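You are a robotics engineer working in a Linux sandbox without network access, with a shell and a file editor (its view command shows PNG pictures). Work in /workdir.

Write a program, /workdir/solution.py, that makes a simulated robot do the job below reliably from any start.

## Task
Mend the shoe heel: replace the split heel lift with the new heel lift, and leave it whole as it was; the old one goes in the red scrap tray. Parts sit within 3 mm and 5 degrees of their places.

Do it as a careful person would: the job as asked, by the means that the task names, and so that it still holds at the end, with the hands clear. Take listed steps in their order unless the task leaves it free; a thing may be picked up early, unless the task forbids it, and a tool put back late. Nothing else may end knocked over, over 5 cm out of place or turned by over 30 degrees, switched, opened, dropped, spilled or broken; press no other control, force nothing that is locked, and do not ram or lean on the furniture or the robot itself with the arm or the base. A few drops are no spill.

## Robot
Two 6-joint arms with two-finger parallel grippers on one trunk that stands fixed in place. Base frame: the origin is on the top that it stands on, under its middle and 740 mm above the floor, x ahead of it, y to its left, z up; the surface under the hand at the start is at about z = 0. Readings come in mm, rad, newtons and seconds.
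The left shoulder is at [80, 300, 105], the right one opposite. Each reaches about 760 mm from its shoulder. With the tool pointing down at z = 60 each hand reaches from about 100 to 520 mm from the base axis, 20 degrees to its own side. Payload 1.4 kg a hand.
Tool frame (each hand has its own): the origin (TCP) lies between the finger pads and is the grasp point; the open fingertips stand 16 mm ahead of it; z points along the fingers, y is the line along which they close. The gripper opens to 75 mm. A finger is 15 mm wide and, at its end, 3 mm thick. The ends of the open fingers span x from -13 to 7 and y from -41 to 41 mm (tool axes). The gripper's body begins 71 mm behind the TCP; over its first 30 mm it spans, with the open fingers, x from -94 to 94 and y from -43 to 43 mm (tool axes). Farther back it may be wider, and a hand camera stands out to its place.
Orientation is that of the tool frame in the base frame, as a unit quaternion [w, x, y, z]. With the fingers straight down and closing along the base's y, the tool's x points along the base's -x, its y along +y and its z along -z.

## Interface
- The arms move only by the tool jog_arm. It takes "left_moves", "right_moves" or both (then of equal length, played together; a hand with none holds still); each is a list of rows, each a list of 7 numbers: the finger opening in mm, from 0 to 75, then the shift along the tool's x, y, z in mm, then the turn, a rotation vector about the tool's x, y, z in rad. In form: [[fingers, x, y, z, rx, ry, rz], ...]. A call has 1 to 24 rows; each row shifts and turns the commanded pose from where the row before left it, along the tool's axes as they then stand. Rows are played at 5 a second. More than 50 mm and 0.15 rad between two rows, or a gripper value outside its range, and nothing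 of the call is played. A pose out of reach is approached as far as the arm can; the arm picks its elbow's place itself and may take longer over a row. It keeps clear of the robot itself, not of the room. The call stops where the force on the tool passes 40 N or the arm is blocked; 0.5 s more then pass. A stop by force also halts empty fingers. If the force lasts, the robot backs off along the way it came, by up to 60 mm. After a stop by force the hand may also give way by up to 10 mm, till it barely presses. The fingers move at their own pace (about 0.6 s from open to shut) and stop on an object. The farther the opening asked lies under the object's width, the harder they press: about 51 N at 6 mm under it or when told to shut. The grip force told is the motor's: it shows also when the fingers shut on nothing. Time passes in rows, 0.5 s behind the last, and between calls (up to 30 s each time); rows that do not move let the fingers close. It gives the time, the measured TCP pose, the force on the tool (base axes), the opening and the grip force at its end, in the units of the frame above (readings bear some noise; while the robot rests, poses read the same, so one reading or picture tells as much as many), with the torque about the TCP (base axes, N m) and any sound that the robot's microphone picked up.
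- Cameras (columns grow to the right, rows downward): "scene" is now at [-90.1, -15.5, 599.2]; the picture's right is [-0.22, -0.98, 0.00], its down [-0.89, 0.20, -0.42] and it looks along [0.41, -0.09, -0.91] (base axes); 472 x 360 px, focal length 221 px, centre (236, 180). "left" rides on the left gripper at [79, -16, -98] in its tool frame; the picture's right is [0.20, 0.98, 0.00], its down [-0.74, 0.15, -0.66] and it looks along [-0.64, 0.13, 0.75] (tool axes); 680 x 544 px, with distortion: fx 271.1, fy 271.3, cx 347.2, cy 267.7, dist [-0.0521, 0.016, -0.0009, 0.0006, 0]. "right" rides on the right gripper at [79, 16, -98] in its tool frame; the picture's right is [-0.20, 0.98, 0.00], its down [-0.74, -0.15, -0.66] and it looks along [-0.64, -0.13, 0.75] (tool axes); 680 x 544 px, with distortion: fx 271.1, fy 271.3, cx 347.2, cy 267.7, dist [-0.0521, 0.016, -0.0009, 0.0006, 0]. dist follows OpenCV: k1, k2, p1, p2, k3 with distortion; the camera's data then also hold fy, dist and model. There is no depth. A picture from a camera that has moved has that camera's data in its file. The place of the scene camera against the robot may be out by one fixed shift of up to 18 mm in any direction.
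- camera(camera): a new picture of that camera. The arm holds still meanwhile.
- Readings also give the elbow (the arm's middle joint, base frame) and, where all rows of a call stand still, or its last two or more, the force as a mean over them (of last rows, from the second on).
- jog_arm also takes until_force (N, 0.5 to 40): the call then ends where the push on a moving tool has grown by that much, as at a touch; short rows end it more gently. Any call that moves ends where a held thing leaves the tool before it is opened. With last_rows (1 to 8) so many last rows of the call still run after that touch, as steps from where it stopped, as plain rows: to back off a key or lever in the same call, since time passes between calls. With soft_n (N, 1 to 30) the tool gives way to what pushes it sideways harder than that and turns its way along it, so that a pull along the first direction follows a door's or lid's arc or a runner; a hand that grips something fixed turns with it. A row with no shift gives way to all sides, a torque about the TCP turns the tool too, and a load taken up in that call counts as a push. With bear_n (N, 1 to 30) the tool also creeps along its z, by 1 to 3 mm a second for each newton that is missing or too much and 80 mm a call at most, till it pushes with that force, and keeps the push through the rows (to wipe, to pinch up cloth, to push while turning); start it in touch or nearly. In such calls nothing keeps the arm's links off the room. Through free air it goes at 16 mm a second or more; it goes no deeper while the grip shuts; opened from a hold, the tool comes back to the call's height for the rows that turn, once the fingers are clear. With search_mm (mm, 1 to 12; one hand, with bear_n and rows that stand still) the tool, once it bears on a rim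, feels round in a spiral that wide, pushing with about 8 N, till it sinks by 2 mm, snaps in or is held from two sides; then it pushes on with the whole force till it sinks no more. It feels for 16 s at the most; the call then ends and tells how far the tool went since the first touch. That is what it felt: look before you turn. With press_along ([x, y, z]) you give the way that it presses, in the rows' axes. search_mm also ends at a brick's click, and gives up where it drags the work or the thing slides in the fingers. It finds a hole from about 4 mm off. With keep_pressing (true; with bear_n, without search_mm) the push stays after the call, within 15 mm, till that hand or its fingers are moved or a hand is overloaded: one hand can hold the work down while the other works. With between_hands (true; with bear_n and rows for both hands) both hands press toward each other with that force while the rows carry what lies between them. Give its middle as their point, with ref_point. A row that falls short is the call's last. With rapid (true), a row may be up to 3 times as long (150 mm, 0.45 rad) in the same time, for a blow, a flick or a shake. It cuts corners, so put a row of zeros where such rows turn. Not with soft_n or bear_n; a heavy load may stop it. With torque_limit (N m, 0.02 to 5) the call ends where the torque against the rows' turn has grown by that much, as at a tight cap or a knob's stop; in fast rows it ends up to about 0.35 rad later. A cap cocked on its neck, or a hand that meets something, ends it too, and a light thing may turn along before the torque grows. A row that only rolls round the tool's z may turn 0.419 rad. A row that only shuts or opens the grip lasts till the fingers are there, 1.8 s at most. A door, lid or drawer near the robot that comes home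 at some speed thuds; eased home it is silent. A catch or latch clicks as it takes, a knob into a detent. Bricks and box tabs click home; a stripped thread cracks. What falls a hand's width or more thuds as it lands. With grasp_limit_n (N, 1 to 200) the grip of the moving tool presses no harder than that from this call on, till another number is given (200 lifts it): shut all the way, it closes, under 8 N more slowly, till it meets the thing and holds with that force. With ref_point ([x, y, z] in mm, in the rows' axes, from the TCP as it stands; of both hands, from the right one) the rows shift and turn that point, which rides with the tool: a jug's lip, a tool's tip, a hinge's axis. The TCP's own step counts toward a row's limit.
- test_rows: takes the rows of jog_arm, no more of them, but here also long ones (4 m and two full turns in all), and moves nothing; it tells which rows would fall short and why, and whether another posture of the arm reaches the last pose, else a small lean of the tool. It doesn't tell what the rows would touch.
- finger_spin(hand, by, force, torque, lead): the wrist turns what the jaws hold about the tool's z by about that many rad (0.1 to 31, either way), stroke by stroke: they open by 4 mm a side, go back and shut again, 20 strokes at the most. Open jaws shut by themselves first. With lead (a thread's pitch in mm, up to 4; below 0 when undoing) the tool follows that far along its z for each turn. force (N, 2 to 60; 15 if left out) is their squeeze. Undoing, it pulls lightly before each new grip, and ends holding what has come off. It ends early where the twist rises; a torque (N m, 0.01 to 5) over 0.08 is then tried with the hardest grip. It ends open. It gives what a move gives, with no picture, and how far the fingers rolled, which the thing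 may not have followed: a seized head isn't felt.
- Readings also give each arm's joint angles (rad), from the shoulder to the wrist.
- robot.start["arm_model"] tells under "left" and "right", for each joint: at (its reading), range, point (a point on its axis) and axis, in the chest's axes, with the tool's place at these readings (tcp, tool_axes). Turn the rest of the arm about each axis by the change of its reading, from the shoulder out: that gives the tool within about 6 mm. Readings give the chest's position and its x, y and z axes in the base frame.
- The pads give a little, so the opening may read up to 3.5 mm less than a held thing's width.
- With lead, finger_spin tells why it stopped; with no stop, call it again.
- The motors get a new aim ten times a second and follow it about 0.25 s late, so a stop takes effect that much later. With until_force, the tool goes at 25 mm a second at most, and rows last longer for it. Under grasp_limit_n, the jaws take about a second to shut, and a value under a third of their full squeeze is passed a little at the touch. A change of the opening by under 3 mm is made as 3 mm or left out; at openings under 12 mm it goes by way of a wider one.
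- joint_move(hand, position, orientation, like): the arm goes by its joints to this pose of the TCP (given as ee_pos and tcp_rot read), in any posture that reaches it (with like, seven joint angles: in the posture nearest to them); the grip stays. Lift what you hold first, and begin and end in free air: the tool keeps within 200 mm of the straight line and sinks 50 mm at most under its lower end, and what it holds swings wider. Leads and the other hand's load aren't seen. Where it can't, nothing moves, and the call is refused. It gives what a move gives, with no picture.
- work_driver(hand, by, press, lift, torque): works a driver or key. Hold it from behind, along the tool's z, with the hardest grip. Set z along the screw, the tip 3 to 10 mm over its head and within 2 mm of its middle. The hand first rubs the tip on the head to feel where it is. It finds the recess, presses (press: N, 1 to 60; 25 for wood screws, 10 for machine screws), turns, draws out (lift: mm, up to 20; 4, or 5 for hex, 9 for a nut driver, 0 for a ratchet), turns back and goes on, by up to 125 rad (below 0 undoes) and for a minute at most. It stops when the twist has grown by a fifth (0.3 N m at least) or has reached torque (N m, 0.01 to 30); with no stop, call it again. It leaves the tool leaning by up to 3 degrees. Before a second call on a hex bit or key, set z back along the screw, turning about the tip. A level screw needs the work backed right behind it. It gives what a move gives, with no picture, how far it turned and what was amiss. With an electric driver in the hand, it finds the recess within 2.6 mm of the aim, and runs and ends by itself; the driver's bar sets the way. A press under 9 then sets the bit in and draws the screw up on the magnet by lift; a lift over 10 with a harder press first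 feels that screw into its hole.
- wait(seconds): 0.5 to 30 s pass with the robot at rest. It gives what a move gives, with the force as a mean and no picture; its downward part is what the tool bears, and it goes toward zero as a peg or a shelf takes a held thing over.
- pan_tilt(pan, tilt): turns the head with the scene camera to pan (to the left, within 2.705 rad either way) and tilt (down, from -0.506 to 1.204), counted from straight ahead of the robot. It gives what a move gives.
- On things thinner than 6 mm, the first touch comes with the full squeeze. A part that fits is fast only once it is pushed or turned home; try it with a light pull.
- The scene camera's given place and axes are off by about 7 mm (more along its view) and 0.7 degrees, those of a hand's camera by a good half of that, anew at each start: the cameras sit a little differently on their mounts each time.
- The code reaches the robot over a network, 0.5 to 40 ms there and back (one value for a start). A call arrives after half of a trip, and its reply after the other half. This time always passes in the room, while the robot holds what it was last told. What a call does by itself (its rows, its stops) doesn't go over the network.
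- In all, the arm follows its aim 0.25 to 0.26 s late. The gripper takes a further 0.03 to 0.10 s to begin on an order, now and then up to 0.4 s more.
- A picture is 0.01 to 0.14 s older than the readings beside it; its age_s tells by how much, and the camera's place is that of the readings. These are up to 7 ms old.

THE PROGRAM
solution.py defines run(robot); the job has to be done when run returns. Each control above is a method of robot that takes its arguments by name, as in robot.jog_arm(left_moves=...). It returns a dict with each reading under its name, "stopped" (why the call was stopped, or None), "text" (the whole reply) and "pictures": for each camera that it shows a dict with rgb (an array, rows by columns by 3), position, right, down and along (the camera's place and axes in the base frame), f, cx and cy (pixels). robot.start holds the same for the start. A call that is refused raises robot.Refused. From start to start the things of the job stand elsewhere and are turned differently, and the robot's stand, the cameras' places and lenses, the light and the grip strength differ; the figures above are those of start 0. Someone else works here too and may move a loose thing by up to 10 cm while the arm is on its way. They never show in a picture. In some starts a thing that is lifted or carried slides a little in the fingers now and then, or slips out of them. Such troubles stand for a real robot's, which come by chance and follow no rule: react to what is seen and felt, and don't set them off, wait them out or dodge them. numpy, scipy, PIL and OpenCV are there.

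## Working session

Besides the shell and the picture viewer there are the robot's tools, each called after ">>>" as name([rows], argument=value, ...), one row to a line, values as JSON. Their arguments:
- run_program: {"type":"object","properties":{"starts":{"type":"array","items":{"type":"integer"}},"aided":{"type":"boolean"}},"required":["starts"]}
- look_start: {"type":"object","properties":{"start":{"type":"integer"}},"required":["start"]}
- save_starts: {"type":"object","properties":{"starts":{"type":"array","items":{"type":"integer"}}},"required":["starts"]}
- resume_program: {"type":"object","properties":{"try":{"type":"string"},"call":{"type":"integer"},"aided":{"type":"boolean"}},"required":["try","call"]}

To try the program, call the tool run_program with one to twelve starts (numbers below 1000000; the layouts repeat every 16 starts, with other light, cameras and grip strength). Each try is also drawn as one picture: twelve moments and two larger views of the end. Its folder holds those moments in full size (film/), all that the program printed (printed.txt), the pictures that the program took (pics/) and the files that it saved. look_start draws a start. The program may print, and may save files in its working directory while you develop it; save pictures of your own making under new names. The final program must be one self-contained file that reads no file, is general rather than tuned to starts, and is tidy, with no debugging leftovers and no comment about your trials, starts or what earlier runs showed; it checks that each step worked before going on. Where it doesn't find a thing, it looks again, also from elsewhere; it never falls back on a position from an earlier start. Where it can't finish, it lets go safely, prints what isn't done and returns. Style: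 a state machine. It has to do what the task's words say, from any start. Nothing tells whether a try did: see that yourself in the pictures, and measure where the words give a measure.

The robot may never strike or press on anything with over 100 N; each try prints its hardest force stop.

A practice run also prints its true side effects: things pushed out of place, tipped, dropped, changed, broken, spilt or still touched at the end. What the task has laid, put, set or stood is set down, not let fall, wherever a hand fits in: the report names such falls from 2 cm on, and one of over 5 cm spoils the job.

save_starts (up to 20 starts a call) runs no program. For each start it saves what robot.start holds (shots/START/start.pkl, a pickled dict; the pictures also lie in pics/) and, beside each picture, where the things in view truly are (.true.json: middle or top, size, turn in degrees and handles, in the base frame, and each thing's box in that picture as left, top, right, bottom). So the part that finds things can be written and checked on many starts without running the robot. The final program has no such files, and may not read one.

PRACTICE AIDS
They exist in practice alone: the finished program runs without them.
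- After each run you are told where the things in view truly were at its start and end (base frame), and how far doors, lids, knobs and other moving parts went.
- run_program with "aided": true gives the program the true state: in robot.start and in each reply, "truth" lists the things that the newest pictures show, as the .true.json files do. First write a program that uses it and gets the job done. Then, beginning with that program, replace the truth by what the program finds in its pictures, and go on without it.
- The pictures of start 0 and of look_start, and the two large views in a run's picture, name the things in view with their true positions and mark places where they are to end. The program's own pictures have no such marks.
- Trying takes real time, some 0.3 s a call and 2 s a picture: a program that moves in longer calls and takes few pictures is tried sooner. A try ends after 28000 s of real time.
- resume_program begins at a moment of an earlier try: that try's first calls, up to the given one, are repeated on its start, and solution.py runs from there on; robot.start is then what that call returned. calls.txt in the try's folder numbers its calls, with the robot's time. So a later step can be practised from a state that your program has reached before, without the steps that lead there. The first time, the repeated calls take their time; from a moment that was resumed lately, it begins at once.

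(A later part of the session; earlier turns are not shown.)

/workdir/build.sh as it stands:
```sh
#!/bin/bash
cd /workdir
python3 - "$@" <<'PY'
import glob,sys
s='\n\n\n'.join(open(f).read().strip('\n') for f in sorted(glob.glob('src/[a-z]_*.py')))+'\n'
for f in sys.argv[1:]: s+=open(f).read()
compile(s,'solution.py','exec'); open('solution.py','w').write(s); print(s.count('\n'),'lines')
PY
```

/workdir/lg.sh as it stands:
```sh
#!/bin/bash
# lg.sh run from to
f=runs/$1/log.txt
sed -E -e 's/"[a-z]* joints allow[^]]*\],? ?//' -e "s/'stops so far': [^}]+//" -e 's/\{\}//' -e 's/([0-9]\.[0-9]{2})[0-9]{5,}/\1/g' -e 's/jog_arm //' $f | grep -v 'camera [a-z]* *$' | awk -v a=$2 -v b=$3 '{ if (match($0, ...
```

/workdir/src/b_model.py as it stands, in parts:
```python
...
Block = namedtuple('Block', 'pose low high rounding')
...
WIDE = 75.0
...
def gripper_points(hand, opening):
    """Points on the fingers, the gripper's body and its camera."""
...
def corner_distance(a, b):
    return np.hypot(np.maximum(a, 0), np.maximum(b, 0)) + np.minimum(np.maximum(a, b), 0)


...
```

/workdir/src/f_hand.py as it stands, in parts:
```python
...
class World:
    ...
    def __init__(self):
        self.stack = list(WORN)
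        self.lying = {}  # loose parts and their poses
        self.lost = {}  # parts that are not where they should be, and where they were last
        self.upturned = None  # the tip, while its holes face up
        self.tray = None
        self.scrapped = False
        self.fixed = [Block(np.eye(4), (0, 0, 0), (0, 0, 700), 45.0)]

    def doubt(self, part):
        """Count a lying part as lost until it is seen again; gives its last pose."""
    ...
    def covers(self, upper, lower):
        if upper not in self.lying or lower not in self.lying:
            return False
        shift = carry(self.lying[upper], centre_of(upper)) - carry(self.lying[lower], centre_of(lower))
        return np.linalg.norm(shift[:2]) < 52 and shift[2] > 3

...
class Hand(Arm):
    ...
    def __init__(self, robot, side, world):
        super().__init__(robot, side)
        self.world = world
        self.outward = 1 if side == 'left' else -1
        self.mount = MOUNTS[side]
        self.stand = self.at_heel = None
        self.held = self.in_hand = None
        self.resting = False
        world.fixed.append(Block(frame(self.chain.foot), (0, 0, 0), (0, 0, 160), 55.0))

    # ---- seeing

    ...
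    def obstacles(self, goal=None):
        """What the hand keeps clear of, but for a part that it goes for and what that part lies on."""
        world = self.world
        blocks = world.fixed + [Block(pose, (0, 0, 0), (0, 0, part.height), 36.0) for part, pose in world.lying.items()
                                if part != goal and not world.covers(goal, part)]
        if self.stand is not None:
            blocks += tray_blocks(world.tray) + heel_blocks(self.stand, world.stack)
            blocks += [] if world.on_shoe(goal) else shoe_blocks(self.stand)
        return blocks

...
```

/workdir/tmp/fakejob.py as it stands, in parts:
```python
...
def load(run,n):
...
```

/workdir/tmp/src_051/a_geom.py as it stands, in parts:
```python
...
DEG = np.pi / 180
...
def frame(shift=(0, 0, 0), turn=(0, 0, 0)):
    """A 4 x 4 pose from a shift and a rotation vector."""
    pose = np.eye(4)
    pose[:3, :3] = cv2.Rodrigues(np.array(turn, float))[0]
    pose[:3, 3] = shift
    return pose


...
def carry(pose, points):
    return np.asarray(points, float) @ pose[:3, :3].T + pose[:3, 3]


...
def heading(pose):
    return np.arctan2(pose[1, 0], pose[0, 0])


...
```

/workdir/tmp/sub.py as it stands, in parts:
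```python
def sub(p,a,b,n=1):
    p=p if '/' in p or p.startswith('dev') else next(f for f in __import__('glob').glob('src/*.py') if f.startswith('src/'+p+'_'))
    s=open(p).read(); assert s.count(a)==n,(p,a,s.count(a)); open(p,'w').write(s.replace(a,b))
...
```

```bash
cd /workdir && cat src/a_geom.py src/d_find.py; cat dev_hook.py; cat tmp/miss_hook.py; cat tmp/sub.py
```

```text
"""Mend a shoe heel: swap its split lift for the new one and put the rest of the heel back.

The rubber tip and the sound lift are drawn off the pins and parked, the split lift goes in the red tray,
and the new lift, the sound lift and the tip go back on; the tip is pressed until it clicks.
Things are found by fitting their outlines to pictures. Lengths are in millimetres, angles in radians.
"""
from collections import Counter, namedtuple
from contextlib import suppress
from itertools import cycle, product

import cv2
import numpy as np
from scipy.ndimage import minimum_filter1d, uniform_filter1d
from scipy.optimize import least_squares
from scipy.spatial.transform import Rotation

DEG = np.pi / 180
X, Y, Z = np.eye(3)


# ---------------------------------------------------------------- frames

def unit(v):
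    return v / np.maximum(np.linalg.norm(v, axis=-1, keepdims=True), 1e-9)


def frame(shift=(0, 0, 0), turn=(0, 0, 0)):
    """A 4 x 4 pose from a shift and a rotation vector."""
    pose = np.eye(4)
    pose[:3, :3] = cv2.Rodrigues(np.array(turn, float))[0]
    pose[:3, 3] = shift
    return pose


def frame_of_axes(origin, x, y, z):
    u, _, vt = np.linalg.svd(np.array([x, y, z], float).T)
    pose = frame(origin)
    pose[:3, :3] = u @ vt
    return pose


def inverse(pose):
    return np.linalg.inv(pose)


def carry(pose, points):
    return np.asarray(points, float) @ pose[:3, :3].T + pose[:3, 3]


def turn_of(matrix):
    return Rotation.from_matrix(matrix[:3, :3]).as_rotvec()


def gap(a, b):
    """Shift and turn that lead from pose a to pose b, in the axes of a."""
    step = inverse(a) @ b
    return np.r_[step[:3, 3], turn_of(step)]


def size(step, shift, turn):
    """How long a step is, counted in the given shift or turn."""
    return max(np.linalg.norm(step[:3]) / shift, np.linalg.norm(step[3:]) / turn)


def wrapped(angle):
    return (angle + np.pi) % (2 * np.pi) - np.pi


def raised(pose, height):
    return frame(Z * height) @ pose


def heading(pose):
    return np.arctan2(pose[1, 0], pose[0, 0])


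def tilt(pose):
    return np.arccos(np.clip(pose[2, 2], -1, 1))


def level(pose, height):
    """The same place and heading, lying flat at the given height."""
    return frame([*pose[:2, 3], height], Z * heading(pose))


def pointing_down(place, way, pitch=0.0):
    """A tool pose with the fingers down, leaning forward by pitch; its camera is at the back."""
    return frame(place, Z * way) @ frame(turn=Y * (np.pi - pitch))


def spread(shift, turn):
    """Standard deviations of a pose: millimetres and degrees in, millimetres and radians out."""
    return np.r_[np.broadcast_to(shift, 3), np.broadcast_to(turn, 3) * DEG]


# ---------------------------------------------------------------- finding things in pictures

# The turns of a part that lies flat, of one that leans, and of one that stands on its straight front or on a side.
LYING = [frame(turn=Z * way * DEG) for way in range(0, 360, 15)]
LEANING = [frame(turn=Z * way * DEG) @ frame(turn=Y * lean * DEG) @ frame(turn=Z * spin * DEG)
           for way, lean, spin in product(range(0, 360, 45), (15, 35), range(0, 360, 20))]
STANDING = [[frame(turn=Z * way * DEG) @ frame(turn=Y * 90 * DEG) @ frame(turn=Z * spin * DEG)
             for way in range(0, 360, 12)] for spin in (0, 90, 270)]
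GLOW = [[0, 0, 0], [0, 0.14, 0.14]]  # how light from the table widens the range of an upright face's tint


class TopView:
    """What a picture shows of a level plane, on a square grid: columns along x, rows along y."""

    def __init__(self, shot, centre, half, cell):
        line = np.arange(-half, half + cell / 2, cell)
        self.cell, self.shade, self.ray = cell, shot.shade, unit(centre - shot.pose[:3, 3])
        self.places = np.stack(np.meshgrid(line, line, [0.0]), axis=-1)[:, :, 0] + centre
        pixels = shot.project(carry(inverse(shot.pose), self.places))
        self.open = shot.is_open(pixels)
        self.tints = cv2.GaussianBlur(sample(shot.tints, pixels), (0, 0), 0.7)
        along_x, along_y = (cv2.Sobel(self.tints, -1, *order) / 8 for order in ((1, 0), (0, 1)))
        xx, yy, xy = ((a * b).sum(axis=2) for a, b in ((along_x, along_x), (along_y, along_y), (along_x, along_y)))
        self.contrast = np.sqrt(xx + yy)
        self.grain = [np.float32(self.open) * value / (xx + yy + 0.04 ** 2) for value in (xx - yy, 2 * xy)]

    def votes(self, part, turn):
        """How well the edges round each place match the outline of a part's top that is turned so."""
        rim, reach, total = edge_rows(heel_shape(part), 0.0), int(60 / self.cell), 0
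        points, tangents = (carry(turn, rows) for rows in (rim[:, 0:3], rim[:, 3:6]))
        points, tangents = (rows - np.outer(rows[:, 2], self.ray / self.ray[2]) for rows in (points, tangents))
        cells = np.clip(np.round(points / self.cell).astype(int) + reach, 0, 2 * reach)
        doubled = 2 * np.arctan2(-tangents[:, 0], tangents[:, 1])
        for grain, weights in zip(self.grain, (np.cos(doubled), np.sin(doubled))):
            stencil = np.zeros((2 * reach + 1, 2 * reach + 1), np.float32)
            np.add.at(stencil, (cells[:, 1], cells[:, 0]), weights / len(rim))
            total = total + cv2.filter2D(grain, -1, stencil, borderType=cv2.BORDER_CONSTANT)
        return total

    def likely_parts(self, part, count=4, turns=LYING, patch=30):
        """Poses at which the plane shows something with the outline of a part's top and a patch of its tint."""
        votes = np.array([self.votes(part, turn) for turn in turns])
        inner = cv2.blur(self.tints, (int(patch / self.cell),) * 2)
        merit = votes.max(axis=0) * self.open / (1 + tint_error(inner, part, self.shade) ** 6)
        window = np.ones((int(30 / self.cell),) * 2)
        rows, columns = np.nonzero((merit == cv2.dilate(merit, window)) & (merit > 0.15))
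        order, choice = np.argsort(-merit[rows, columns])[:count], votes.argmax(axis=0)
        return [frame(self.places[at]) @ turns[choice[at]] @ frame(-Z * part.height)
                for at in zip(rows[order], columns[order])]

    def tray(self):
        """The pose at which the tray covers the most red and the least else, or None."""
        evidence = np.float32(self.open * np.where(self.tints[..., 1] > 0.45, 1, -1))
        reach, turns, votes = int(100 / self.cell), np.arange(12) * 15 * DEG, []
        for turn in turns:
            corners = cv2.boxPoints(((reach, reach), 2 * np.array(TRAY_HALF) / self.cell, turn / DEG))
            stencil = np.zeros((2 * reach + 1, 2 * reach + 1), np.float32)
            cv2.fillConvexPoly(stencil, np.int32(corners.round()), 1)
            stencil = cv2.GaussianBlur(stencil / stencil.sum(), (0, 0), 4 / self.cell)
            votes.append(cv2.filter2D(evidence, -1, stencil, borderType=cv2.BORDER_CONSTANT))
        way, row, column = np.unravel_index(np.argmax(votes), np.shape(votes))
        return frame(self.places[row, column] * [1, 1, 0], Z * turns[way]) if np.max(votes) > 0.4 else None

    def leaflet(self):
        """The block that the leaflet fills, leaning back from the near edge of the largest white patch."""
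        white = (self.tints[..., 0] > -0.15) & (self.tints[..., 1] < -0.1) & (self.tints[..., 2] < -0.12)
        count, labels, stats, _ = cv2.connectedComponentsWithStats(np.uint8(white & self.open))
        areas = stats[1:, cv2.CC_STAT_AREA] * self.cell ** 2
        if count < 2 or areas.max() < 150 ** 2:
            return None
        patch = np.float32(self.places[labels == 1 + areas.argmax()][:, :2])
        corners = cv2.approxPolyDP(cv2.convexHull(patch), 12, True)[:, 0]
        sides = np.roll(corners, -1, axis=0) - corners
        near = np.argmax(-sides[:, 1])
        foot = frame([*(corners[near] + sides[near] / 2), 0], Z * np.arctan2(sides[near, 0], -sides[near, 1]))
        half = max(np.linalg.norm(sides[near]) / 2, 215)
        return Block(foot @ frame(turn=Y * 20 * DEG), (0, -half, 0), (150, half, 300), 5.0)

    def loafers(self):
        """The block that the blue loafers fill, or None."""
        blue = self.places[self.open & (self.tints[..., 1] < -0.55) & (self.tints[..., 2] < -0.62)]
        if len(blue) * self.cell ** 2 < 70 ** 2:
            return None
        low, high = np.percentile(blue[:, :2], [2, 98], axis=0)
        return Block(np.eye(4), (*low, 0), (*high, 95), 25.0)

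    def room(self, unseen_is_bare=False):
        """How far each place is from anything that is not bare table."""
        wood = (np.abs(self.tints) < [0.7, 0.15, 0.17]).all(axis=2)
        marks = np.uint8(self.contrast > 0.05)
        _, labels, stats, _ = cv2.connectedComponentsWithStats(marks)
        marked = (labels > 0) & (stats[labels, cv2.CC_STAT_AREA] * self.cell ** 2 > 80)
        bare = np.pad(np.uint8(np.where(self.open, wood & ~marked, unseen_is_bare)), 1)
        return cv2.distanceTransform(bare, cv2.DIST_L2, 5)[1:-1, 1:-1] * self.cell


def tint_error(tints, part, shade):
    """Under 1 where a tint can be that of the part, darkened by no more than the shade."""
    low, high = np.array(part.tint) - [shade * X, 0 * X]
    return (np.abs(2 * tints - low - high) / (high - low)).max(axis=-1)


def bare_room(shot, place):
    """How far, up to 30 mm, a place on the table is from anything else that a picture shows."""
    return TopView(shot, place * (X + Y), 30, 2.0).room(unseen_is_bare=True)[15, 15] if shot else 0.0


def sightings(shot, part, fits):
    """Scores and poses of the fits that show a part's holes and tint, the best first."""
    found = [(fit.score, shot.pose @ fit.pose) for fit in fits
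             if fit and fit.marks > 0.68 and tint_error(shot.top_tint(part, fit.pose), part, shot.shade) < 1]
    return sorted(found, key=lambda pair: -pair[0])


def sight_parts(shot, part, centre, half, coarse=False):
    """Where a picture shows a part lying with its underside near a place."""
    view, model = TopView(shot, centre + Z * part.height, half, 3.0 if coarse else 2.0), part_model(part, not coarse)
    sigma, reach = (spread([6, 6, 4], [3, 3, 10]), 4) if coarse else (spread(8, 10), 8)
    return sightings(shot, part, (fit_model(shot, model, inverse(shot.pose) @ guess, sigma, reach)
                                  for guess in view.likely_parts(part)))


def sight_any(shot, part, centre):
    """Where a picture clearly shows a part near a place, the best first; one that leans has to be clearer still."""
    view, model = TopView(shot, centre + Z * 18, 80, 2.0), part_model(part)
    turns = [turn for turn in LEANING if turn[:3, 2] @ view.ray < -0.3]
    leaning = sightings(shot, part, (fit_model(shot, model, inverse(shot.pose) @ guess, spread(8, 10), 8, 24)
                                     for guess in (view.likely_parts(part, 2, turns, 20) if turns else [])))
    found = sight_parts(shot, part, centre, 170) + [(score - 0.05, pose) for score, pose in leaning]
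    return [pose for score, pose in sorted(found, key=lambda pair: -pair[0]) if score >= part.clarity]


def sight_standing(shot, part, centre):
    """Where a picture clearly shows a part on its edge near a place: scores, and frames with x across its faces."""
    part, guesses = part._replace(tint=np.add(part.tint, GLOW)), []
    for x, y in product((-90, 0, 90), repeat=2):
        view = TopView(shot, np.array([centre[0] + x, centre[1] + y, part.width / 2]), 85, 3.0)
        for turns in STANDING:
            turns = [turn for turn in turns if turn[:3, 2] @ view.ray < -0.15]
            guesses += view.likely_parts(part, 2, turns, 12) if turns else []
    model = part_model(part, holes=False)
    fits = (fit_model(shot, model, inverse(shot.pose) @ guess, spread(10, 10), 8) for guess in guesses)
    return [(score, frame(carry(pose, centre_of(part)), Z * np.arctan2(pose[1, 2], pose[0, 2])))
            for score, pose in sightings(shot, part, (fit for fit in fits if fit and fit.count > 45))
            if score > 0.84 and abs(pose[2, 2]) < 0.15 and -12 < carry(pose, outline_of(part))[:, 2].min() < 16]


def find_standing(views, part):
    """Frames of a part on its edge on which at least two pictures of places agree."""
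    sighted = [sight_standing(shot, part, place) for place, shot in views if shot]

    def support(pose):
        return sum(max((score for score, other in found if np.linalg.norm((pose - other)[:3, 3]) < 20
                        and abs(pose[:3, 0] @ other[:3, 0]) > 0.97), default=0) for found in sighted)

    return [pose for found in sighted for _, pose in found if support(pose) > 1.8]


def shows_holes(shot, part, pose):
    """Whether the upper face of a part has a dark spot at the place of each pin."""
    line = np.arange(-4, 4.1, 0.5)
    patch = np.stack(np.meshgrid(line, line, [part.height]), axis=-1)[:, :, 0]
    spots = [shot.project(carry(inverse(shot.pose) @ pose, patch + x * X)) for x in (-PIN_X, PIN_X)]
    return all(np.median(light) - light.min() > 0.35 for light in (sample(shot.tints, at)[..., 0] for at in spots))


def sight_stand(shot, stack, centre, half, coarse=False):
    """The best fit of the stand, begun wherever the top of its stack seems to be."""
    top, height = stack[-1] if stack else SEAT, height_of(stack)
    view = TopView(shot, [*centre[:2], SEAT_Z + height], half, 3.0 if coarse else 2.0)
    sigma, reach, tries = (spread([6, 6, 10], [1, 1, 8]), 6, 3) if coarse else (spread(7, 4), 24, 24)
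    return best_of(fit_model(shot, stand_model(stack), inverse(shot.pose) @ raised(guess, top.height - height),
                             sigma, reach, tries) for guess in view.likely_parts(top, 5 if coarse else 2))


def sight_tray(shots, centre, half):
    """The tray's pose from the first picture that shows it round a place, or None."""
    trays = (TopView(shot, [*centre[:2], 20.0], half, max(half / 150, 3.0)).tray() for shot in shots)
    return next((tray for tray in trays if tray is not None), None)


# ---- DEV
import re as _re, time as _time
np.set_printoptions(precision=1, suppress=True, linewidth=200)
VERBOSE = True
_log = []
def _p(*a):
    line = ' '.join(str(x) for x in a); _log.append(line)
class _Spy:
    def __init__(s, r): s.r = r; s.start = r.start; s.Refused = r.Refused; s.t = 0; s.n = 0; s.truth = {}
    def __getattr__(s, name):
        def call(**kw):
            rep = getattr(s.r, name)(**kw); s.t = rep.get('time', s.t); s.n += 1
            for t in rep.get('truth', []):
                if 'centre' in t: s.truth[t['name']] = t
            extra = {k: v for k, v in rep.items() if not _re.match(r'(left|right|chest|head|time|text|pictures|truth|age|stops)', k) and v}
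            h = kw.get('hand') or kw.get('camera') or next((k[:-6] for k in kw if k.endswith('_moves')), None)
            if name == 'camera': _p(f'   #{s.n} camera', h, extra or '')
            elif h: _p(f'   #{s.n} {s.t}', name, h, len(kw.get(h+'_moves', [])), rep[h+'_ee_pos'], 'F', rep.get(h+'_mean force', rep[h+'_ft_force']), 'T', rep[h+'_ft_torque'], 'g', rep[h+'_opening'], rep[h+'_grasp_force'], extra or '')
            return rep
        return call
def _g(e): return f'{e[:3]} {e[3:]/DEG}'
def _wrap(cls, name, after):
    f = getattr(cls, name)
    def w(self, *a, **k):
        out = f(self, *a, **k); after(self, out, *a, **k); return out
    w.__name__ = name; setattr(cls, name, w)
_fit = fit_model; _last = []
def fit_model(*a, **k):
    f = _fit(*a, **k)
    if f: _last.append(f'{f.score:.2f}/{f.count}')
    return f
def _fits():
    s = ' '.join(_last[-7:]); _last.clear(); return s
_wrap(Hand, 'see_stand', lambda s, o, *a, **k: _p('      stand', o, _fits(), s.stand[:3, 3], round(heading(s.stand)/DEG, 1), 'off', s.chain.offset/DEG, ('held@stand ' + _g(gap(s.stand, s.tool@s.in_hand))) if s.held else ''))
_wrap(Hand, 'see_held', lambda s, o, *a: _p('      held', s.held.name, _fits(), 'tips', carry(inverse(s.in_hand), Z*16), 'rot', turn_of(inverse(s.in_hand)@inverse(pointing_down((0, 0, 0), 0)))/DEG, 'tint', [round(float(v), 2) for v in a[0].top_tint(s.held, inverse(s.mount)@s.in_hand)]))
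_wrap(Hand, 'see_part', lambda s, o, *a: _p('      part', a[1].name, _fits(), None if o is None else (o[:3, 3], round(heading(o)/DEG), round(tilt(o)/DEG), np.round(a[0].top_tint(a[1], inverse(a[0].pose)@o), 2).tolist())))
_wrap(Hand, 'approach', lambda s, o, g: _p('      approach err', (s.tool-g)[:3, 3]))
_wrap(Hand, 'push_down', lambda s, o, *a: _p('      push', a, round(o, 1), 'lag', (1e3*(s.chain.solve(s.aim, s.motors, -1)-s.motors)).round()))
_wrap(Job, 'inspect', lambda s, o, part, place, *a: _p('    inspect', part.name, place, o[0] and o[0].side))
_wrap(Job, 'track_down', lambda s, o, part, *a: _p('    tracked', part.name, len(o), s.world.lying[part][:3, 3] if part in s.world.lying else ''))
_sp = sight_parts
def sight_parts(shot, part, *a):
    out = _sp(shot, part, *a); _p('      sighted', _fits(), [(round(float(s), 2), p[:3, 3].round().tolist(), round(tilt(p)/DEG)) for s, p in out]); return out
_wrap(Job, 'grips_for', lambda s, o, h, part, pose, direct=False: direct or _p('    grips', h.side, [(round(float(m), 1), round(float(r)), t, round(np.arcsin(-g[2, 0])/DEG)) for m, r, _, t, g in o[:4]]))
def _state(name):
    f = getattr(Job, name)
    def w(self):
        part = self.holder().held if self.holder() else self.wanted()
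        _save(self); _p(f'== {name} {part.name if part else ""} t={self.robot.t} #{self.robot.n}'); _seq.append(f'{name}:{part.name.split()[0] if part else ""}#{self.robot.n}')
        try: return f(self)
        except Exception as e: _p('   !!', repr(e), _fits()); _seq[-1] += '!'; raise
    w.__name__ = name; setattr(Job, name, w)
_seq = []
for _n in ('survey', 'take_off', 'park', 'scrap', 'search', 'pick_up', 'put_on', 'press_home', 'recover', 'finish', 'turn_over', 'topple', 'draw_out', 'check'):
    if hasattr(Job, _n): _state(_n)
import pickle as _pk
_PARTS = {p.name: p for p in (TIP, SOUND, SPLIT, NEW)}
def _enc(x):
    if isinstance(x, Part): return ('#P', x.name)
    if isinstance(x, Block): return ('#B', tuple(x))
    if isinstance(x, dict): return ('#C' if isinstance(x, Counter) else '#D', [(_enc(k), _enc(v)) for k, v in x.items() if k not in ('pictures', 'truth')])
    if isinstance(x, (list, tuple, set)): return ('#' + type(x).__name__, [_enc(v) for v in x])
    return x
def _dec(x):
    if not isinstance(x, tuple): return x
    t, v = x
    if t == '#P': return _PARTS[v]
    if t == '#B': return Block(*v)
    if t in ('#D', '#C'): return (Counter if t == '#C' else dict)({_dec(k): _dec(w) for k, w in v})
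    return {'#list': list, '#tuple': tuple, '#set': set}[t](_dec(w) for w in v)
_states = {}
def _own(o): return _enc({k: v for k, v in vars(o).items() if k not in ('robot', 'world', 'chain', 'left', 'right', 'hands', 'head_views', 'survey', 'shove', 'wanted')})
def _save(job): _states[job.robot.n] = _pk.dumps((_enc(job.robot.start), [_own(o) for o in (job, job.world, job.left, job.right, job.left.chain, job.right.chain)]))
RESUME = FIRST = None
def run(robot):
    spy = _Spy(robot)
    if RESUME:
        start, own = _pk.loads(RESUME[1]); spy.start = _dec(start); spy.n = RESUME[0]
    job = Job(spy)
    if RESUME:
        for o, d in zip((job, job.world, job.left, job.right, job.left.chain, job.right.chain), own): vars(o).update(_dec(d))
        job.survey = job.choose
    try: FIRST(job) if FIRST else job.run()
    finally:
        _pk.dump(_states, open('states.pkl', 'wb')); open('log.txt', 'w').write('\n'.join(_log)); print(' '.join(_seq))

_put0 = Job.put_on; _missed = set(); _over0 = OVER_PINS
def _put1(self):
    global OVER_PINS, ON_PINS
    hand = self.left; part = hand.held
    if part in _missed or not self.can_deliver(hand, part, hand.in_hand): return _put0(self)
    _missed.add(part)
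    rng = np.random.default_rng(int(np.asarray(self.robot.start['pictures']['scene']['rgb'], np.int64).sum()) + len(_missed))
    a, r = rng.uniform(0, 6.28), rng.uniform(3, 6)
    def goal():
        self.check_heel(hand)
        return hand.stand @ frame([r * np.cos(a), r * np.sin(a), 0], Z * 0) @ _over0 @ inverse(hand.in_hand)
    self.over_heel(hand, inverse(hand.in_hand))
    self.home_in(hand, goal, [2.0, 2.0, 1.8])
    hand.push_down(8, 1.5)
    hand.let_go()
    t = self.robot.r.camera(camera='left').get('truth', []); self.robot.n += 1
    _seq.append('[MISS %s]' % [(np.round(x['centre']).tolist(), round(x['yaw']), x.get('tilt')) for x in t if x['name'] == part.name and 'centre' in x][:1])
    shot = hand.look()
    hand.see_stand(shot, self.world.stack + [part])
    self.confirm(hand, shot, part)
    return self.choose
_put1.__name__ = 'put_on'
Job.put_on = _put1
def sub(p,a,b,n=1):
    p=p if '/' in p or p.startswith('dev') else next(f for f in __import__('glob').glob('src/*.py') if f.startswith('src/'+p+'_'))
    s=open(p).read(); assert s.count(a)==n,(p,a,s.count(a)); open(p,'w').write(s.replace(a,b))
def between(p,a,b,new):
    f=next(f for f in __import__('glob').glob('src/*.py') if f.startswith('src/'+p+'_'))
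    s=open(f).read(); i=s.index(a); k=s.index(b,i) if b else len(s); open(f,'w').write(s[:i]+new+s[k:])
```

```bash
cd /workdir && ls -t tmp | head -20; ls runs | tail -12; cat tmp/t.py; cat tmp/exp.py
```

```text
t.py
reach.pkl
resume_hook.py
exp.py
m.png
miss_hook.py
lean.py
leancases.pkl
puton.pkl
stop_hook.py
solution_052.py
src_051
lib.py
t2.py
tips.pkl
flip_hook.py
src_046
fakejob.py
stand1.pkl
stand0.pkl
053_start209
053_start211
053_start219
054_start181
054_start182
054_start183
054_start184
054_start185
054_start209
055_start209
056_start209
057_start209
exec(open('tmp/lib.py').read())
S=pickle.load(open('tmp/reach.pkl','rb'))
pts=gripper_points('left',WIDE); foot=frame([80,300,0])
S=[s for s in S if s[0][1,3]>75]
P=np.array([carry(p,pts) for p,j,ok in S])-[80,300,0]; ok=np.array([s[2] for s in S]); low=np.array([s[0][2,3]<20 for s in S])
def room(lo,hi,r):
    d=np.maximum(np.array(lo)-P,P-np.array(hi))
    return corner_distance(corner_distance(d[...,0],d[...,1])-r,d[...,2]).min(1)
base=room((0,0,0),(0,0,160),55)
print('now: refused but room>2',((base>2)&~ok).sum(),'room>10',((base>10)&~ok).sum(),'of',(~ok).sum(),'ok but room<10',((base<10)&ok).sum(),'of',ok.sum())
res=[]
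for a in (40,50,60,70,80,100):
  for r in (5,20,30,40,50):
    for h in (60,70,80,90,110):
      for x in (0,20,35):
        m=np.minimum(base,room((-x,-a,0),(x,a,h),r))
        res.append((((m>2)&~ok).sum(),((m>10)&~ok).sum(),((m<10)&ok).sum(),a,r,h,x))
res.sort(key=lambda t:4*(t[0]+t[1])+t[2]); print(np.array(res[:12]))
a,r,h,x=res[0][3:]; m=np.minimum(base,room((-x,-a,0),(x,a,h),r))
for k in np.nonzero((m>2)&~ok)[0]: print(S[k][0][:3,3].round(),round(m[k]),(S[k][1]/DEG).round())

def FIRST(job):
    hand = job.left; rng = np.random.default_rng(2)
    hand.relax(); hand.grip(WIDE)
    hand.travel(hand.around(300, 0, 185, 15 * DEG))
    out = []
    while len(out) < 300:
        b = rng.choice([-1, -1, 1]) * rng.uniform(30, 115) * DEG; z = rng.choice([18, 18, 18, 60, 110])
        turn = rng.uniform(-120, 120) * DEG; pitch = rng.choice([-20, -10, 0, 10, 20, 30]) * DEG
        poses = [pointing_down(hand.chain.foot + [r * np.cos(b), r * np.sin(b), z], b + turn, pitch) for r in np.arange(260, 80, -10)]
        js = []
        for p in poses:
            j = hand.chain.solve(p, js[-1] if js else None)
            if j is None: break
            js.append(j)
        if len(js) < 4: continue
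        ps = [hand.aim] + [hand.chain.pose(x) for x in list(np.linspace(hand.motors, js[0], 7)[1:-1]) + js]
        rows = [[75.0, *map(float, gap(a, c))] for a, c in zip(ps, ps[1:])]
        try: text = job.robot.r.test_rows(left_moves=rows)['text']
        except Exception as e: text = 'EXC ' + str(e)
        out.append((ps[6:], js, b, z, turn, pitch, text))
    _pk.dump(out, open('reach.pkl', 'wb'))
    for k, n in Counter(_re.sub(r'(, N)+', '', _re.sub(r'-?\d+\.?\d*', 'N', o[-1]))[:100] for o in out).most_common(8): print(n, k)
```

```bash
cd /workdir && cat > tmp/t.py <<'E'
exec(open('tmp/lib.py').read())
S=pickle.load(open('tmp/reach.pkl','rb'))
pts=gripper_points('left',WIDE)
S=[s for s in S if s[0][1,3]<=130]
P=np.array([carry(p,pts) for p,j,ok in S]); ok=np.array([s[2] for s in S])
def room(lo,hi,r):
    d=np.maximum(np.array(lo)-P,P-np.array(hi))
    return corner_distance(corner_distance(d[...,0],d[...,1])-r,d[...,2]).min(1)
feet=np.minimum(room((80,300,0),(80,300,160),55),room((80,220,0),(80,380,60),30))
print(len(S),(~ok).sum())
for r in (45,55,65,75,85,100):
    m=np.minimum(feet,room((0,0,0),(0,0,700),r))
    print(r,((m>2)&~ok).sum(),((m>10)&~ok).sum(),((m<10)&ok).sum())
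m=np.minimum(feet,room((0,0,0),(0,0,700),45))
for k in np.nonzero((m>2)&~ok)[0][:30]: print(S[k][0][:3,3].round(),round(m[k]),round(heading(S[k][0])/DEG),(S[k][1]/DEG).round())
E
python3 - < tmp/t.py
```

```text
703 47
45 1 0 50
55 1 0 83
65 1 0 125
75 0 0 158
85 0 0 212
100 0 0 315
[106.  85.  18.] 3 114 [ 81. -25. 151.  25.  98.  13.]
```

```bash
cd /workdir && cat > tmp/t.py <<'E'
exec(open('tmp/sub.py').read())
sub('f',"""        self.fixed = [Block(np.eye(4), (0, 0, 0), (0, 0, 700), 45.0)]
""","""        self.fixed = [Block(np.eye(4), (0, 0, 0), (0, 0, 700), 45.0)]
        self.off_limits = []  # room round the arms' feet that the robot keeps its hands out of
""")
sub('f',"""        world.fixed.append(Block(frame(self.chain.foot), (0, 0, 0), (0, 0, 160), 55.0))
""","""        world.fixed.append(Block(frame(self.chain.foot), (0, 0, 0), (0, 0, 160), 55.0))
        world.off_limits.append(Block(frame(self.chain.foot), (0, -80, 0), (0, 80, 60), 30.0))
""")
sub('f',"""        blocks = world.fixed + [Block(pose, (0, 0, 0), (0, 0, part.height), 36.0) for part, pose in world.lying.items()
                                if part != goal and not world.covers(goal, part)]
""","""        blocks = world.fixed + world.off_limits
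        blocks += [Block(pose, (0, 0, 0), (0, 0, part.height), 36.0) for part, pose in world.lying.items()
                   if part != goal and not world.covers(goal, part)]
""")
E
python3 - < tmp/t.py && ./build.sh dev_hook.py tmp/miss_hook.py
```

```text
1908 lines
```

>>> run_program(starts=[209,184,185], aided=true)

```text
start 209: the program ran to its end; ended at 645 s after 423 calls; force stops 0; side effects: none; picture: runs/058_start209/film.png
truly, at the start (base frame, mm): new heel lift middle [216.0, 308.0, 6.0], turned 168.0 degrees; sound heel lift middle [250.0, 171.0, 120.0], turned -90.0 degrees; rubber heel tip middle [250.0, 170.0, 132.0], turned -90.0 degrees; split heel lift middle [250.0, 171.0, 108.0], turned -90.0 degrees; red scrap tray top [320.0, -200.0, 4.0], turned -90.0 degrees; red scrap tray middle [320.0, -200.0, 15.0], turned -90.0 degrees; mended loafer middle [578.0, -287.0, 44.0], turned -82.0 degrees; lift board middle [310.0, 400.0, 8.0], turned -90.0 degrees; narrow heel lift middle [312.0, 450.0, 22.0], turned 0.0 degrees; leaflet middle [520.0, 474.0, 133.0], turned -100.0 degrees; mended loafer middle [682.0, -273.0, 44.0], turned -82.0 degrees
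truly, at the end (base frame, mm): new heel lift middle [249.0, 171.0, 108.0], turned -90.0 degrees; sound heel lift middle [250.0, 170.0, 120.0], turned -90.0 degrees; rubber heel tip middle [254.0, 166.0, 137.0], turned -92.0 degrees; split heel lift middle [333.0, -203.0, 10.0], turned -160.0 degrees; red scrap tray top [320.0, -200.0, 4.0], turned -90.0 degrees; narrow heel lift middle [312.0, 450.0, 22.0], turned 0.0 degrees; lift board middle [310.0, 400.0, 8.0], turned -90.0 degrees
take_off: the rubber heel tip slipped out of the fingers
put_on: the new heel lift is not where it was put
pick_up: the new heel lift is not where it was
put_on: the sound heel lift is not where it was put
pick_up: the fingers did not close on the rubber heel tip
pick_up: the fingers did not close on the rubber heel tip
pick_up: the fingers did not close on the rubber heel tip
pick_up: the fingers did not close on the rubber heel tip
pick_up: the fingers did not close on the rubber heel tip
Not done: put the rubber heel tip on; press the tip home; check the mended heel.
survey:rubber#0 take_off:rubber#10! recover:rubber#21 search:rubber#24 pick_up:rubber#26 take_off:rubber#28 park:rubber#39 take_off:sound#49 park:sound#61 take_off:split#71 scrap:split#94 pick_up:new#109 park:new#121 pick_up:new#132 [MISS [([184.0, 275.0, 6.0], 115, 0)]] recover:new#155 search:new#158 pick_up:new#166! recover:new#172 pick_up:new#175 draw_out:new#177 pick_up:new#188 put_on:new#201 pick_up:sound#222 [MISS [([305.0, 197.0, 15.0], -158, 0)]] recover:sound#246 search:sound#249 pick_up:sound#257 draw_out:sound#259 pick_up:sound#270 draw_out:sound#272 pick_up:sound#283 park:sound#297 pick_up:sound#308 put_on:sound#319 pick_up:rubber#333 [MISS [([254.0, 166.0, 137.0], -91, 12)]] pick_up:rubber#357! recover:rubber#366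 pick_up:rubber#369! recover:rubber#378 pick_up:rubber#381! recover:rubber#392 pick_up:rubber#395! recover:rubber#404 pick_up:rubber#407! recover:rubber#416 recover:rubber#419

start 184: the program ran to its end; ended at 721 s after 475 calls; force stops 0; side effects: none; picture: runs/058_start184/film.png
truly, at the start (base frame, mm): new heel lift middle [171.0, 220.0, 12.0], turned 117.0 degrees; sound heel lift middle [250.0, 171.0, 120.0], turned -90.0 degrees; rubber heel tip middle [250.0, 170.0, 132.0], turned -90.0 degrees; split heel lift middle [250.0, 171.0, 108.0], turned -90.0 degrees; red scrap tray top [320.0, -200.0, 4.0], turned -90.0 degrees; leaflet middle [551.0, 323.0, 133.0], turned -109.0 degrees; red scrap tray middle [320.0, -200.0, 15.0], turned -90.0 degrees; lift board middle [310.0, 400.0, 8.0], turned -90.0 degrees; mended loafer middle [578.0, -287.0, 44.0], turned -82.0 degrees; narrow heel lift middle [312.0, 450.0, 22.0], turned 0.0 degrees; mended loafer middle [682.0, -273.0, 44.0], turned -82.0 degrees
truly, at the end (base frame, mm): new heel lift middle [250.0, 171.0, 108.0], turned -90.0 degrees; sound heel lift middle [251.0, 170.0, 120.0], turned -90.0 degrees; rubber heel tip middle [250.0, 170.0, 132.0], turned -90.0 degrees; split heel lift middle [319.0, -202.0, 10.0], turned -161.0 degrees; red scrap tray top [320.0, -200.0, 4.0], turned -90.0 degrees; narrow heel lift middle [309.0, 447.0, 22.0], turned 1.0 degrees; lift board middle [310.0, 400.0, 8.0], turned -90.0 degrees
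park: the sound heel lift slipped out of the fingers
put_on: the new heel lift is not where it was put
pick_up: the left hand met something
put_on: the sound heel lift is not where it was put
put_on: the sound heel lift slipped out of the fingers
pick_up: the rubber heel tip is not where it was
The heel is mended and the split lift lies in the tray.
survey:rubber#0 take_off:rubber#10 park:rubber#22 take_off:sound#32 park:sound#44! recover:sound#45 search:sound#48 take_off:split#50 scrap:split#75 pick_up:new#91 draw_out:new#94 pick_up:new#105 draw_out:new#107 pick_up:new#118 park:new#129 pick_up:new#140 [MISS [([420.0, 331.0, 6.0], 163, 180)]] recover:new#163 search:new#166 pick_up:new#174 park:new#185 pick_up:new#196 put_on:new#209 pick_up:sound#228! recover:sound#242 pick_up:sound#245 draw_out:sound#247 pick_up:sound#259 [MISS [([407.0, 292.0, 6.0], 140, 180)]] recover:sound#283 search:sound#286 pick_up:sound#294 park:sound#305 pick_up:sound#316 put_on:sound#328! recover:sound#329 search:sound#332 pick_up:sound#334 put_on:sound#353 pick_up:rubber#373! recover:rubber#379 pick_up:rubber#382 [MISS [([246.0, 177.0, 137.0], -90, 12)]] pick_up:rubber#409 park:rubber#422 pick_up:rubber#432 put_on:rubber#443 press_home:#459 finish:#471

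start 185: the program ran to its end; ended at 516 s after 355 calls; force stops 0; side effects: none; picture: runs/058_start185/film.png
truly, at the start (base frame, mm): new heel lift middle [215.0, 220.0, 6.0], turned -91.0 degrees; sound heel lift middle [250.0, 21.0, 120.0], turned -90.0 degrees; rubber heel tip middle [250.0, 20.0, 132.0], turned -90.0 degrees; split heel lift middle [250.0, 21.0, 108.0], turned -90.0 degrees; red scrap tray top [320.0, -350.0, 4.0], turned -90.0 degrees; narrow heel lift middle [312.0, 300.0, 22.0], turned 0.0 degrees; lift board middle [310.0, 250.0, 8.0], turned -90.0 degrees; red scrap tray middle [320.0, -350.0, 15.0], turned -90.0 degrees; leaflet middle [635.0, 338.0, 133.0], turned -87.0 degrees; mended loafer middle [578.0, -437.0, 44.0], turned -82.0 degrees; mended loafer middle [682.0, -423.0, 44.0], turned -82.0 degrees
truly, at the end (base frame, mm): new heel lift middle [251.0, 21.0, 108.0], turned -90.0 degrees; sound heel lift middle [251.0, 20.0, 120.0], turned -90.0 degrees; rubber heel tip middle [250.0, 20.0, 132.0], turned -90.0 degrees; split heel lift middle [322.0, -357.0, 10.0], turned 166.0 degrees; red scrap tray top [320.0, -350.0, 4.0], turned -90.0 degrees; red scrap tray middle [320.0, -350.0, 15.0], turned -90.0 degrees
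put_on: the new heel lift is not where it was put
pick_up: the sound heel lift is not where it was
put_on: the sound heel lift is not where it was put
The heel is mended and the split lift lies in the tray.
survey:rubber#0 take_off:rubber#10 park:rubber#24 take_off:sound#34 park:sound#46 take_off:split#56 scrap:split#73 pick_up:new#88 [MISS [([114.0, 121.0, 6.0], -145, 0)]] recover:new#113 search:new#116 pick_up:new#130 put_on:new#143 pick_up:sound#168! recover:sound#173 pick_up:sound#176 [MISS [([134.0, 94.0, 6.0], 63, 0)]] recover:sound#207 search:sound#210 pick_up:sound#224 park:sound#237 pick_up:sound#248 put_on:sound#259 pick_up:rubber#280 [MISS [([258.0, 15.0, 136.0], -91, 12)]] pick_up:rubber#306 put_on:rubber#317 press_home:#334 finish:#351
```

```bash
cd /workdir && cat lg2.sh; ./lg2.sh 058_start209 355 395; ls runs/058_start209/pics | tail -30
```

```text
#!/bin/bash
./lg.sh "$@" | grep -v "stand False" | sed -E 's/ T \[[^]]*\]//; s/ tint \[[^]]*\]//; s/(heel lift|heel tip)//; s/  +/ /g; s/array//'
 #355 563.1 left 6 [254.1, 165.4, 183.7] F [-1.4, 1.32, -2.14] g 74.9 0.1 
 stand True 0.79/171 [256.4 168.5 102.3] -89.5 off [ 0. -0.2 -0.4 -1.1 0.3 -0.1] 
 part rubber 0.90/67 (([258.5, 165.5, 132.5]), -90, 11, [-1.52, -0.18, -0.28])
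== pick_up rubber t=563.1 #357
 #358 566.1 left 11 [242.8, 186.4, 212.1] F [0.96, -1.09, 1.65] g 74.9 0.1 
 stand True 0.84/154 [257.7 170.6 102. ] -88.9 off [ 0. -0.2 -0.4 -0.8 0.2 -0.1] 
 inspect rubber [258.5 165.5 132.5] left
 sighted 0.94/71 0.49/44 0.85/71 0.79/77 0.76/45 [(0.85, [244.0, 176.0, 145.0], 9)]
 tracked rubber 1 [261.7 165.7 129.3]
 grips left [(9.5, 7, 90, 20), (9.0, 7, 90, 25), (8.4, 7, 90, 30)]
 grips right []
 #360 569.6 left 8 [256.4, 167.5, 193.8] F [-1.54, 0.65, -2.14] g 74.9 0.0 
 part rubber 0.97/66 (([260.6, 166.9, 129.4]), -89, 12, [-1.09, -0.20, -0.28])
 #362 571.3 left 5 [254.1, 168.8, 164.3] F [1.98, -0.41, 1.81] g 74.9 0.1 
 part rubber 0.96/66 (([259.5, 164.8, 130.4]), -90, 12, [-1.14, -0.20, -0.28])
 #364 572.9 left 5 [254.6, 167.3, 147.9] F [1.47, -1.54, 1.49] g 74.9 0.0 
 approach err [ 1.1 -0.2 -0.2]
 part rubber 0.95/66 (([259.9, 165.6, 130.5]), -90, 12, [-1.19, -0.20, -0.28])
 #366 574.4 left 3 [254.7, 167.4, 147.7] F [1.54, -1.63, 1.54] g 55.1 60.2 
 !! Trouble('the fingers did not close on the rubber ') 
== recover rubber t=574.4 #366
 #367 575.2 joint_move left 0 [254.9, 167.4, 147.7] F [0.7, -0.7, -0.4] g 55.1 60.2 
 #368 576.5 left 3 [254.8, 167.2, 147.7] F [-0.58, -0.07, -0.48] g 74.9 0.0 
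 #369 578.3 left 6 [255.7, 167.4, 192.5] F [-1.52, 1.29, -1.86] g 74.9 0.1 
== pick_up rubber t=578.3 #369
 #370 580.5 left 8 [247.7, 188.1, 209.4] F [0.77, -1.44, 2.16] g 74.9 0.0 
 stand True 0.84/147 [258. 170.2 102. ] -88.9 off [ 0. -0.2 -0.5 -0.9 0.5 -0.1] 
 inspect rubber [259.9 165.6 130.5] left
 sighted 0.96/71 0.51/41 0.84/71 0.75/70 0.73/39 0.77/36 [(0.84, [263.0, 166.0, 125.0], 2), (0.77, [394.0, 4.0, 135.0], 3), (0.73, [381.0, 20.0, 141.0], 1)]
 tracked rubber 1 [262.1 164.6 129.4]
 grips left [(4.2, 7, 90, 20), (3.6, 7, 90, 25), (3.0, 6, 90, 30)]
 grips right []
 #372 583.9 left 8 [256.4, 166.1, 194.0] F [-1.13, 1.38, -2.11] g 74.9 0.0 
 part rubber 0.97/66 (([260.9, 165.8, 129.9]), -90, 11, [-1.08, -0.20, -0.28])
 #374 585.6 left 5 [254.7, 168.3, 163.7] F [1.66, -0.68, 1.58] g 74.9 0.1 
 part rubber 0.96/66 (([260.8, 164.8, 130.6]), -90, 11, [-1.13, -0.20, -0.28])
 #376 587.3 left 5 [254.7, 168.1, 147.5] F [1.91, -1.61, 0.92] g 74.9 0.0 
 approach err [0.9 0.6 0.1]
 part rubber 0.95/66 (([261.1, 165.2, 131.3]), -90, 11, [-1.17, -0.18, -0.28])
 #378 588.8 left 3 [255.0, 168.0, 147.5] F [1.5, -1.9, 1.81] g 55.1 60.1 
 !! Trouble('the fingers did not close on the rubber ') 
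== recover rubber t=588.8 #378
 #379 589.5 joint_move left 0 [255.0, 168.0, 147.4] F [-1.4, -0.9, -0.4] g 55.1 59.8 
 #380 590.9 left 3 [255.1, 168.1, 147.4] F [0.28, -0.37, 0.08] g 74.9 0.1 
 #381 592.6 left 6 [255.9, 167.4, 191.6] F [-1.54, 1.34, -1.78] g 74.9 0.0 
== pick_up rubber t=592.6 #381
 #382 594.8 left 8 [247.2, 186.9, 210.3] F [0.86, -0.86, 1.99] g 74.9 0.0 
 stand True 0.85/149 [257.9 170.2 102. ] -88.9 off [ 0. -0.2 -0.4 -0.8 0.5 -0.1] 
 inspect rubber [261.1 165.2 131.3] left
 sighted 0.95/71 0.50/44 0.85/71 0.77/70 0.74/36 [(0.85, [260.0, 168.0, 128.0], 2), (0.74, [379.0, 17.0, 142.0], 6)]
 tracked rubber 1 [261.6 165.5 129.9]
 grips left [(0.1, 8, 90, 20), (-0.5, 8, 90, 25), (-1.1, 7, 90, 30)]
 grips right []
 #384 598.3 left 8 [255.4, 167.2, 194.8] F [-1.39, 1.75, -2.49] g 74.9 0.1 
 part rubber 0.97/67 (([260.8, 166.7, 129.2]), -90, 11, [-1.12, -0.20, -0.28])
 #386 600.0 left 5 [254.6, 169.5, 163.4] F [1.96, -0.61, 1.67] g 74.9 0.0 
 part rubber 0.97/66 (([260.6, 165.7, 129.7]), -90, 11, [-1.14, -0.20, -0.28])
 #388 601.6 left 5 [254.8, 167.8, 145.8] F [1.73, -1.8, 1.41] g 74.9 0.1 
 approach err [ 0.7 -0.1 -1.6]
 part rubber 0.96/66 (([260.3, 166. , 130.6]), -90, 12, [-1.20, -0.20, -0.28])
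 #390 603.5 left 6 [253.6, 168.4, 148.1] F [1.58, -2.12, 1.47] g 74.9 0.0 
 approach err [-0.1 -0.1 0.5]
 part rubber 0.96/66 (([260.7, 165.8, 131.1]), -90, 12, [-1.19, -0.20, -0.28])
 #392 604.9 left 3 [253.7, 168.3, 148.0] F [1.34, -1.6, 1.67] g 55.1 59.6 
 !! Trouble('the fingers did not close on the rubber ') 
== recover rubber t=604.9 #392
 #393 605.7 joint_move left 0 [253.7, 168.3, 148.0] F [0.0, 0.2, -0.4] g 55.1 59.7 
 #394 607.0 left 3 [253.7, 168.3, 148.1] F [-0.19, -0.26, 0.14] g 74.9 0.1 
 #395 608.8 left 6 [255.0, 168.0, 193.2] F [-2.02, 1.16, -2.01] g 74.9 0.2 
== pick_up rubber t=608.8 #395
419_left.json
419_left.png
421_left.json
421_left.png
427_left.json
427_left.png
429_left.json
429_left.png
432_left.json
432_left.png
434_left.json
434_left.png
436_left.json
436_left.png
442_left.json
442_left.png
444_left.json
444_left.png
446_left.json
446_left.png
448_left.json
448_left.png
454_left.json
454_left.png
456_left.json
456_left.png
458_left.json
458_left.png
461_left.json
461_left.png
```

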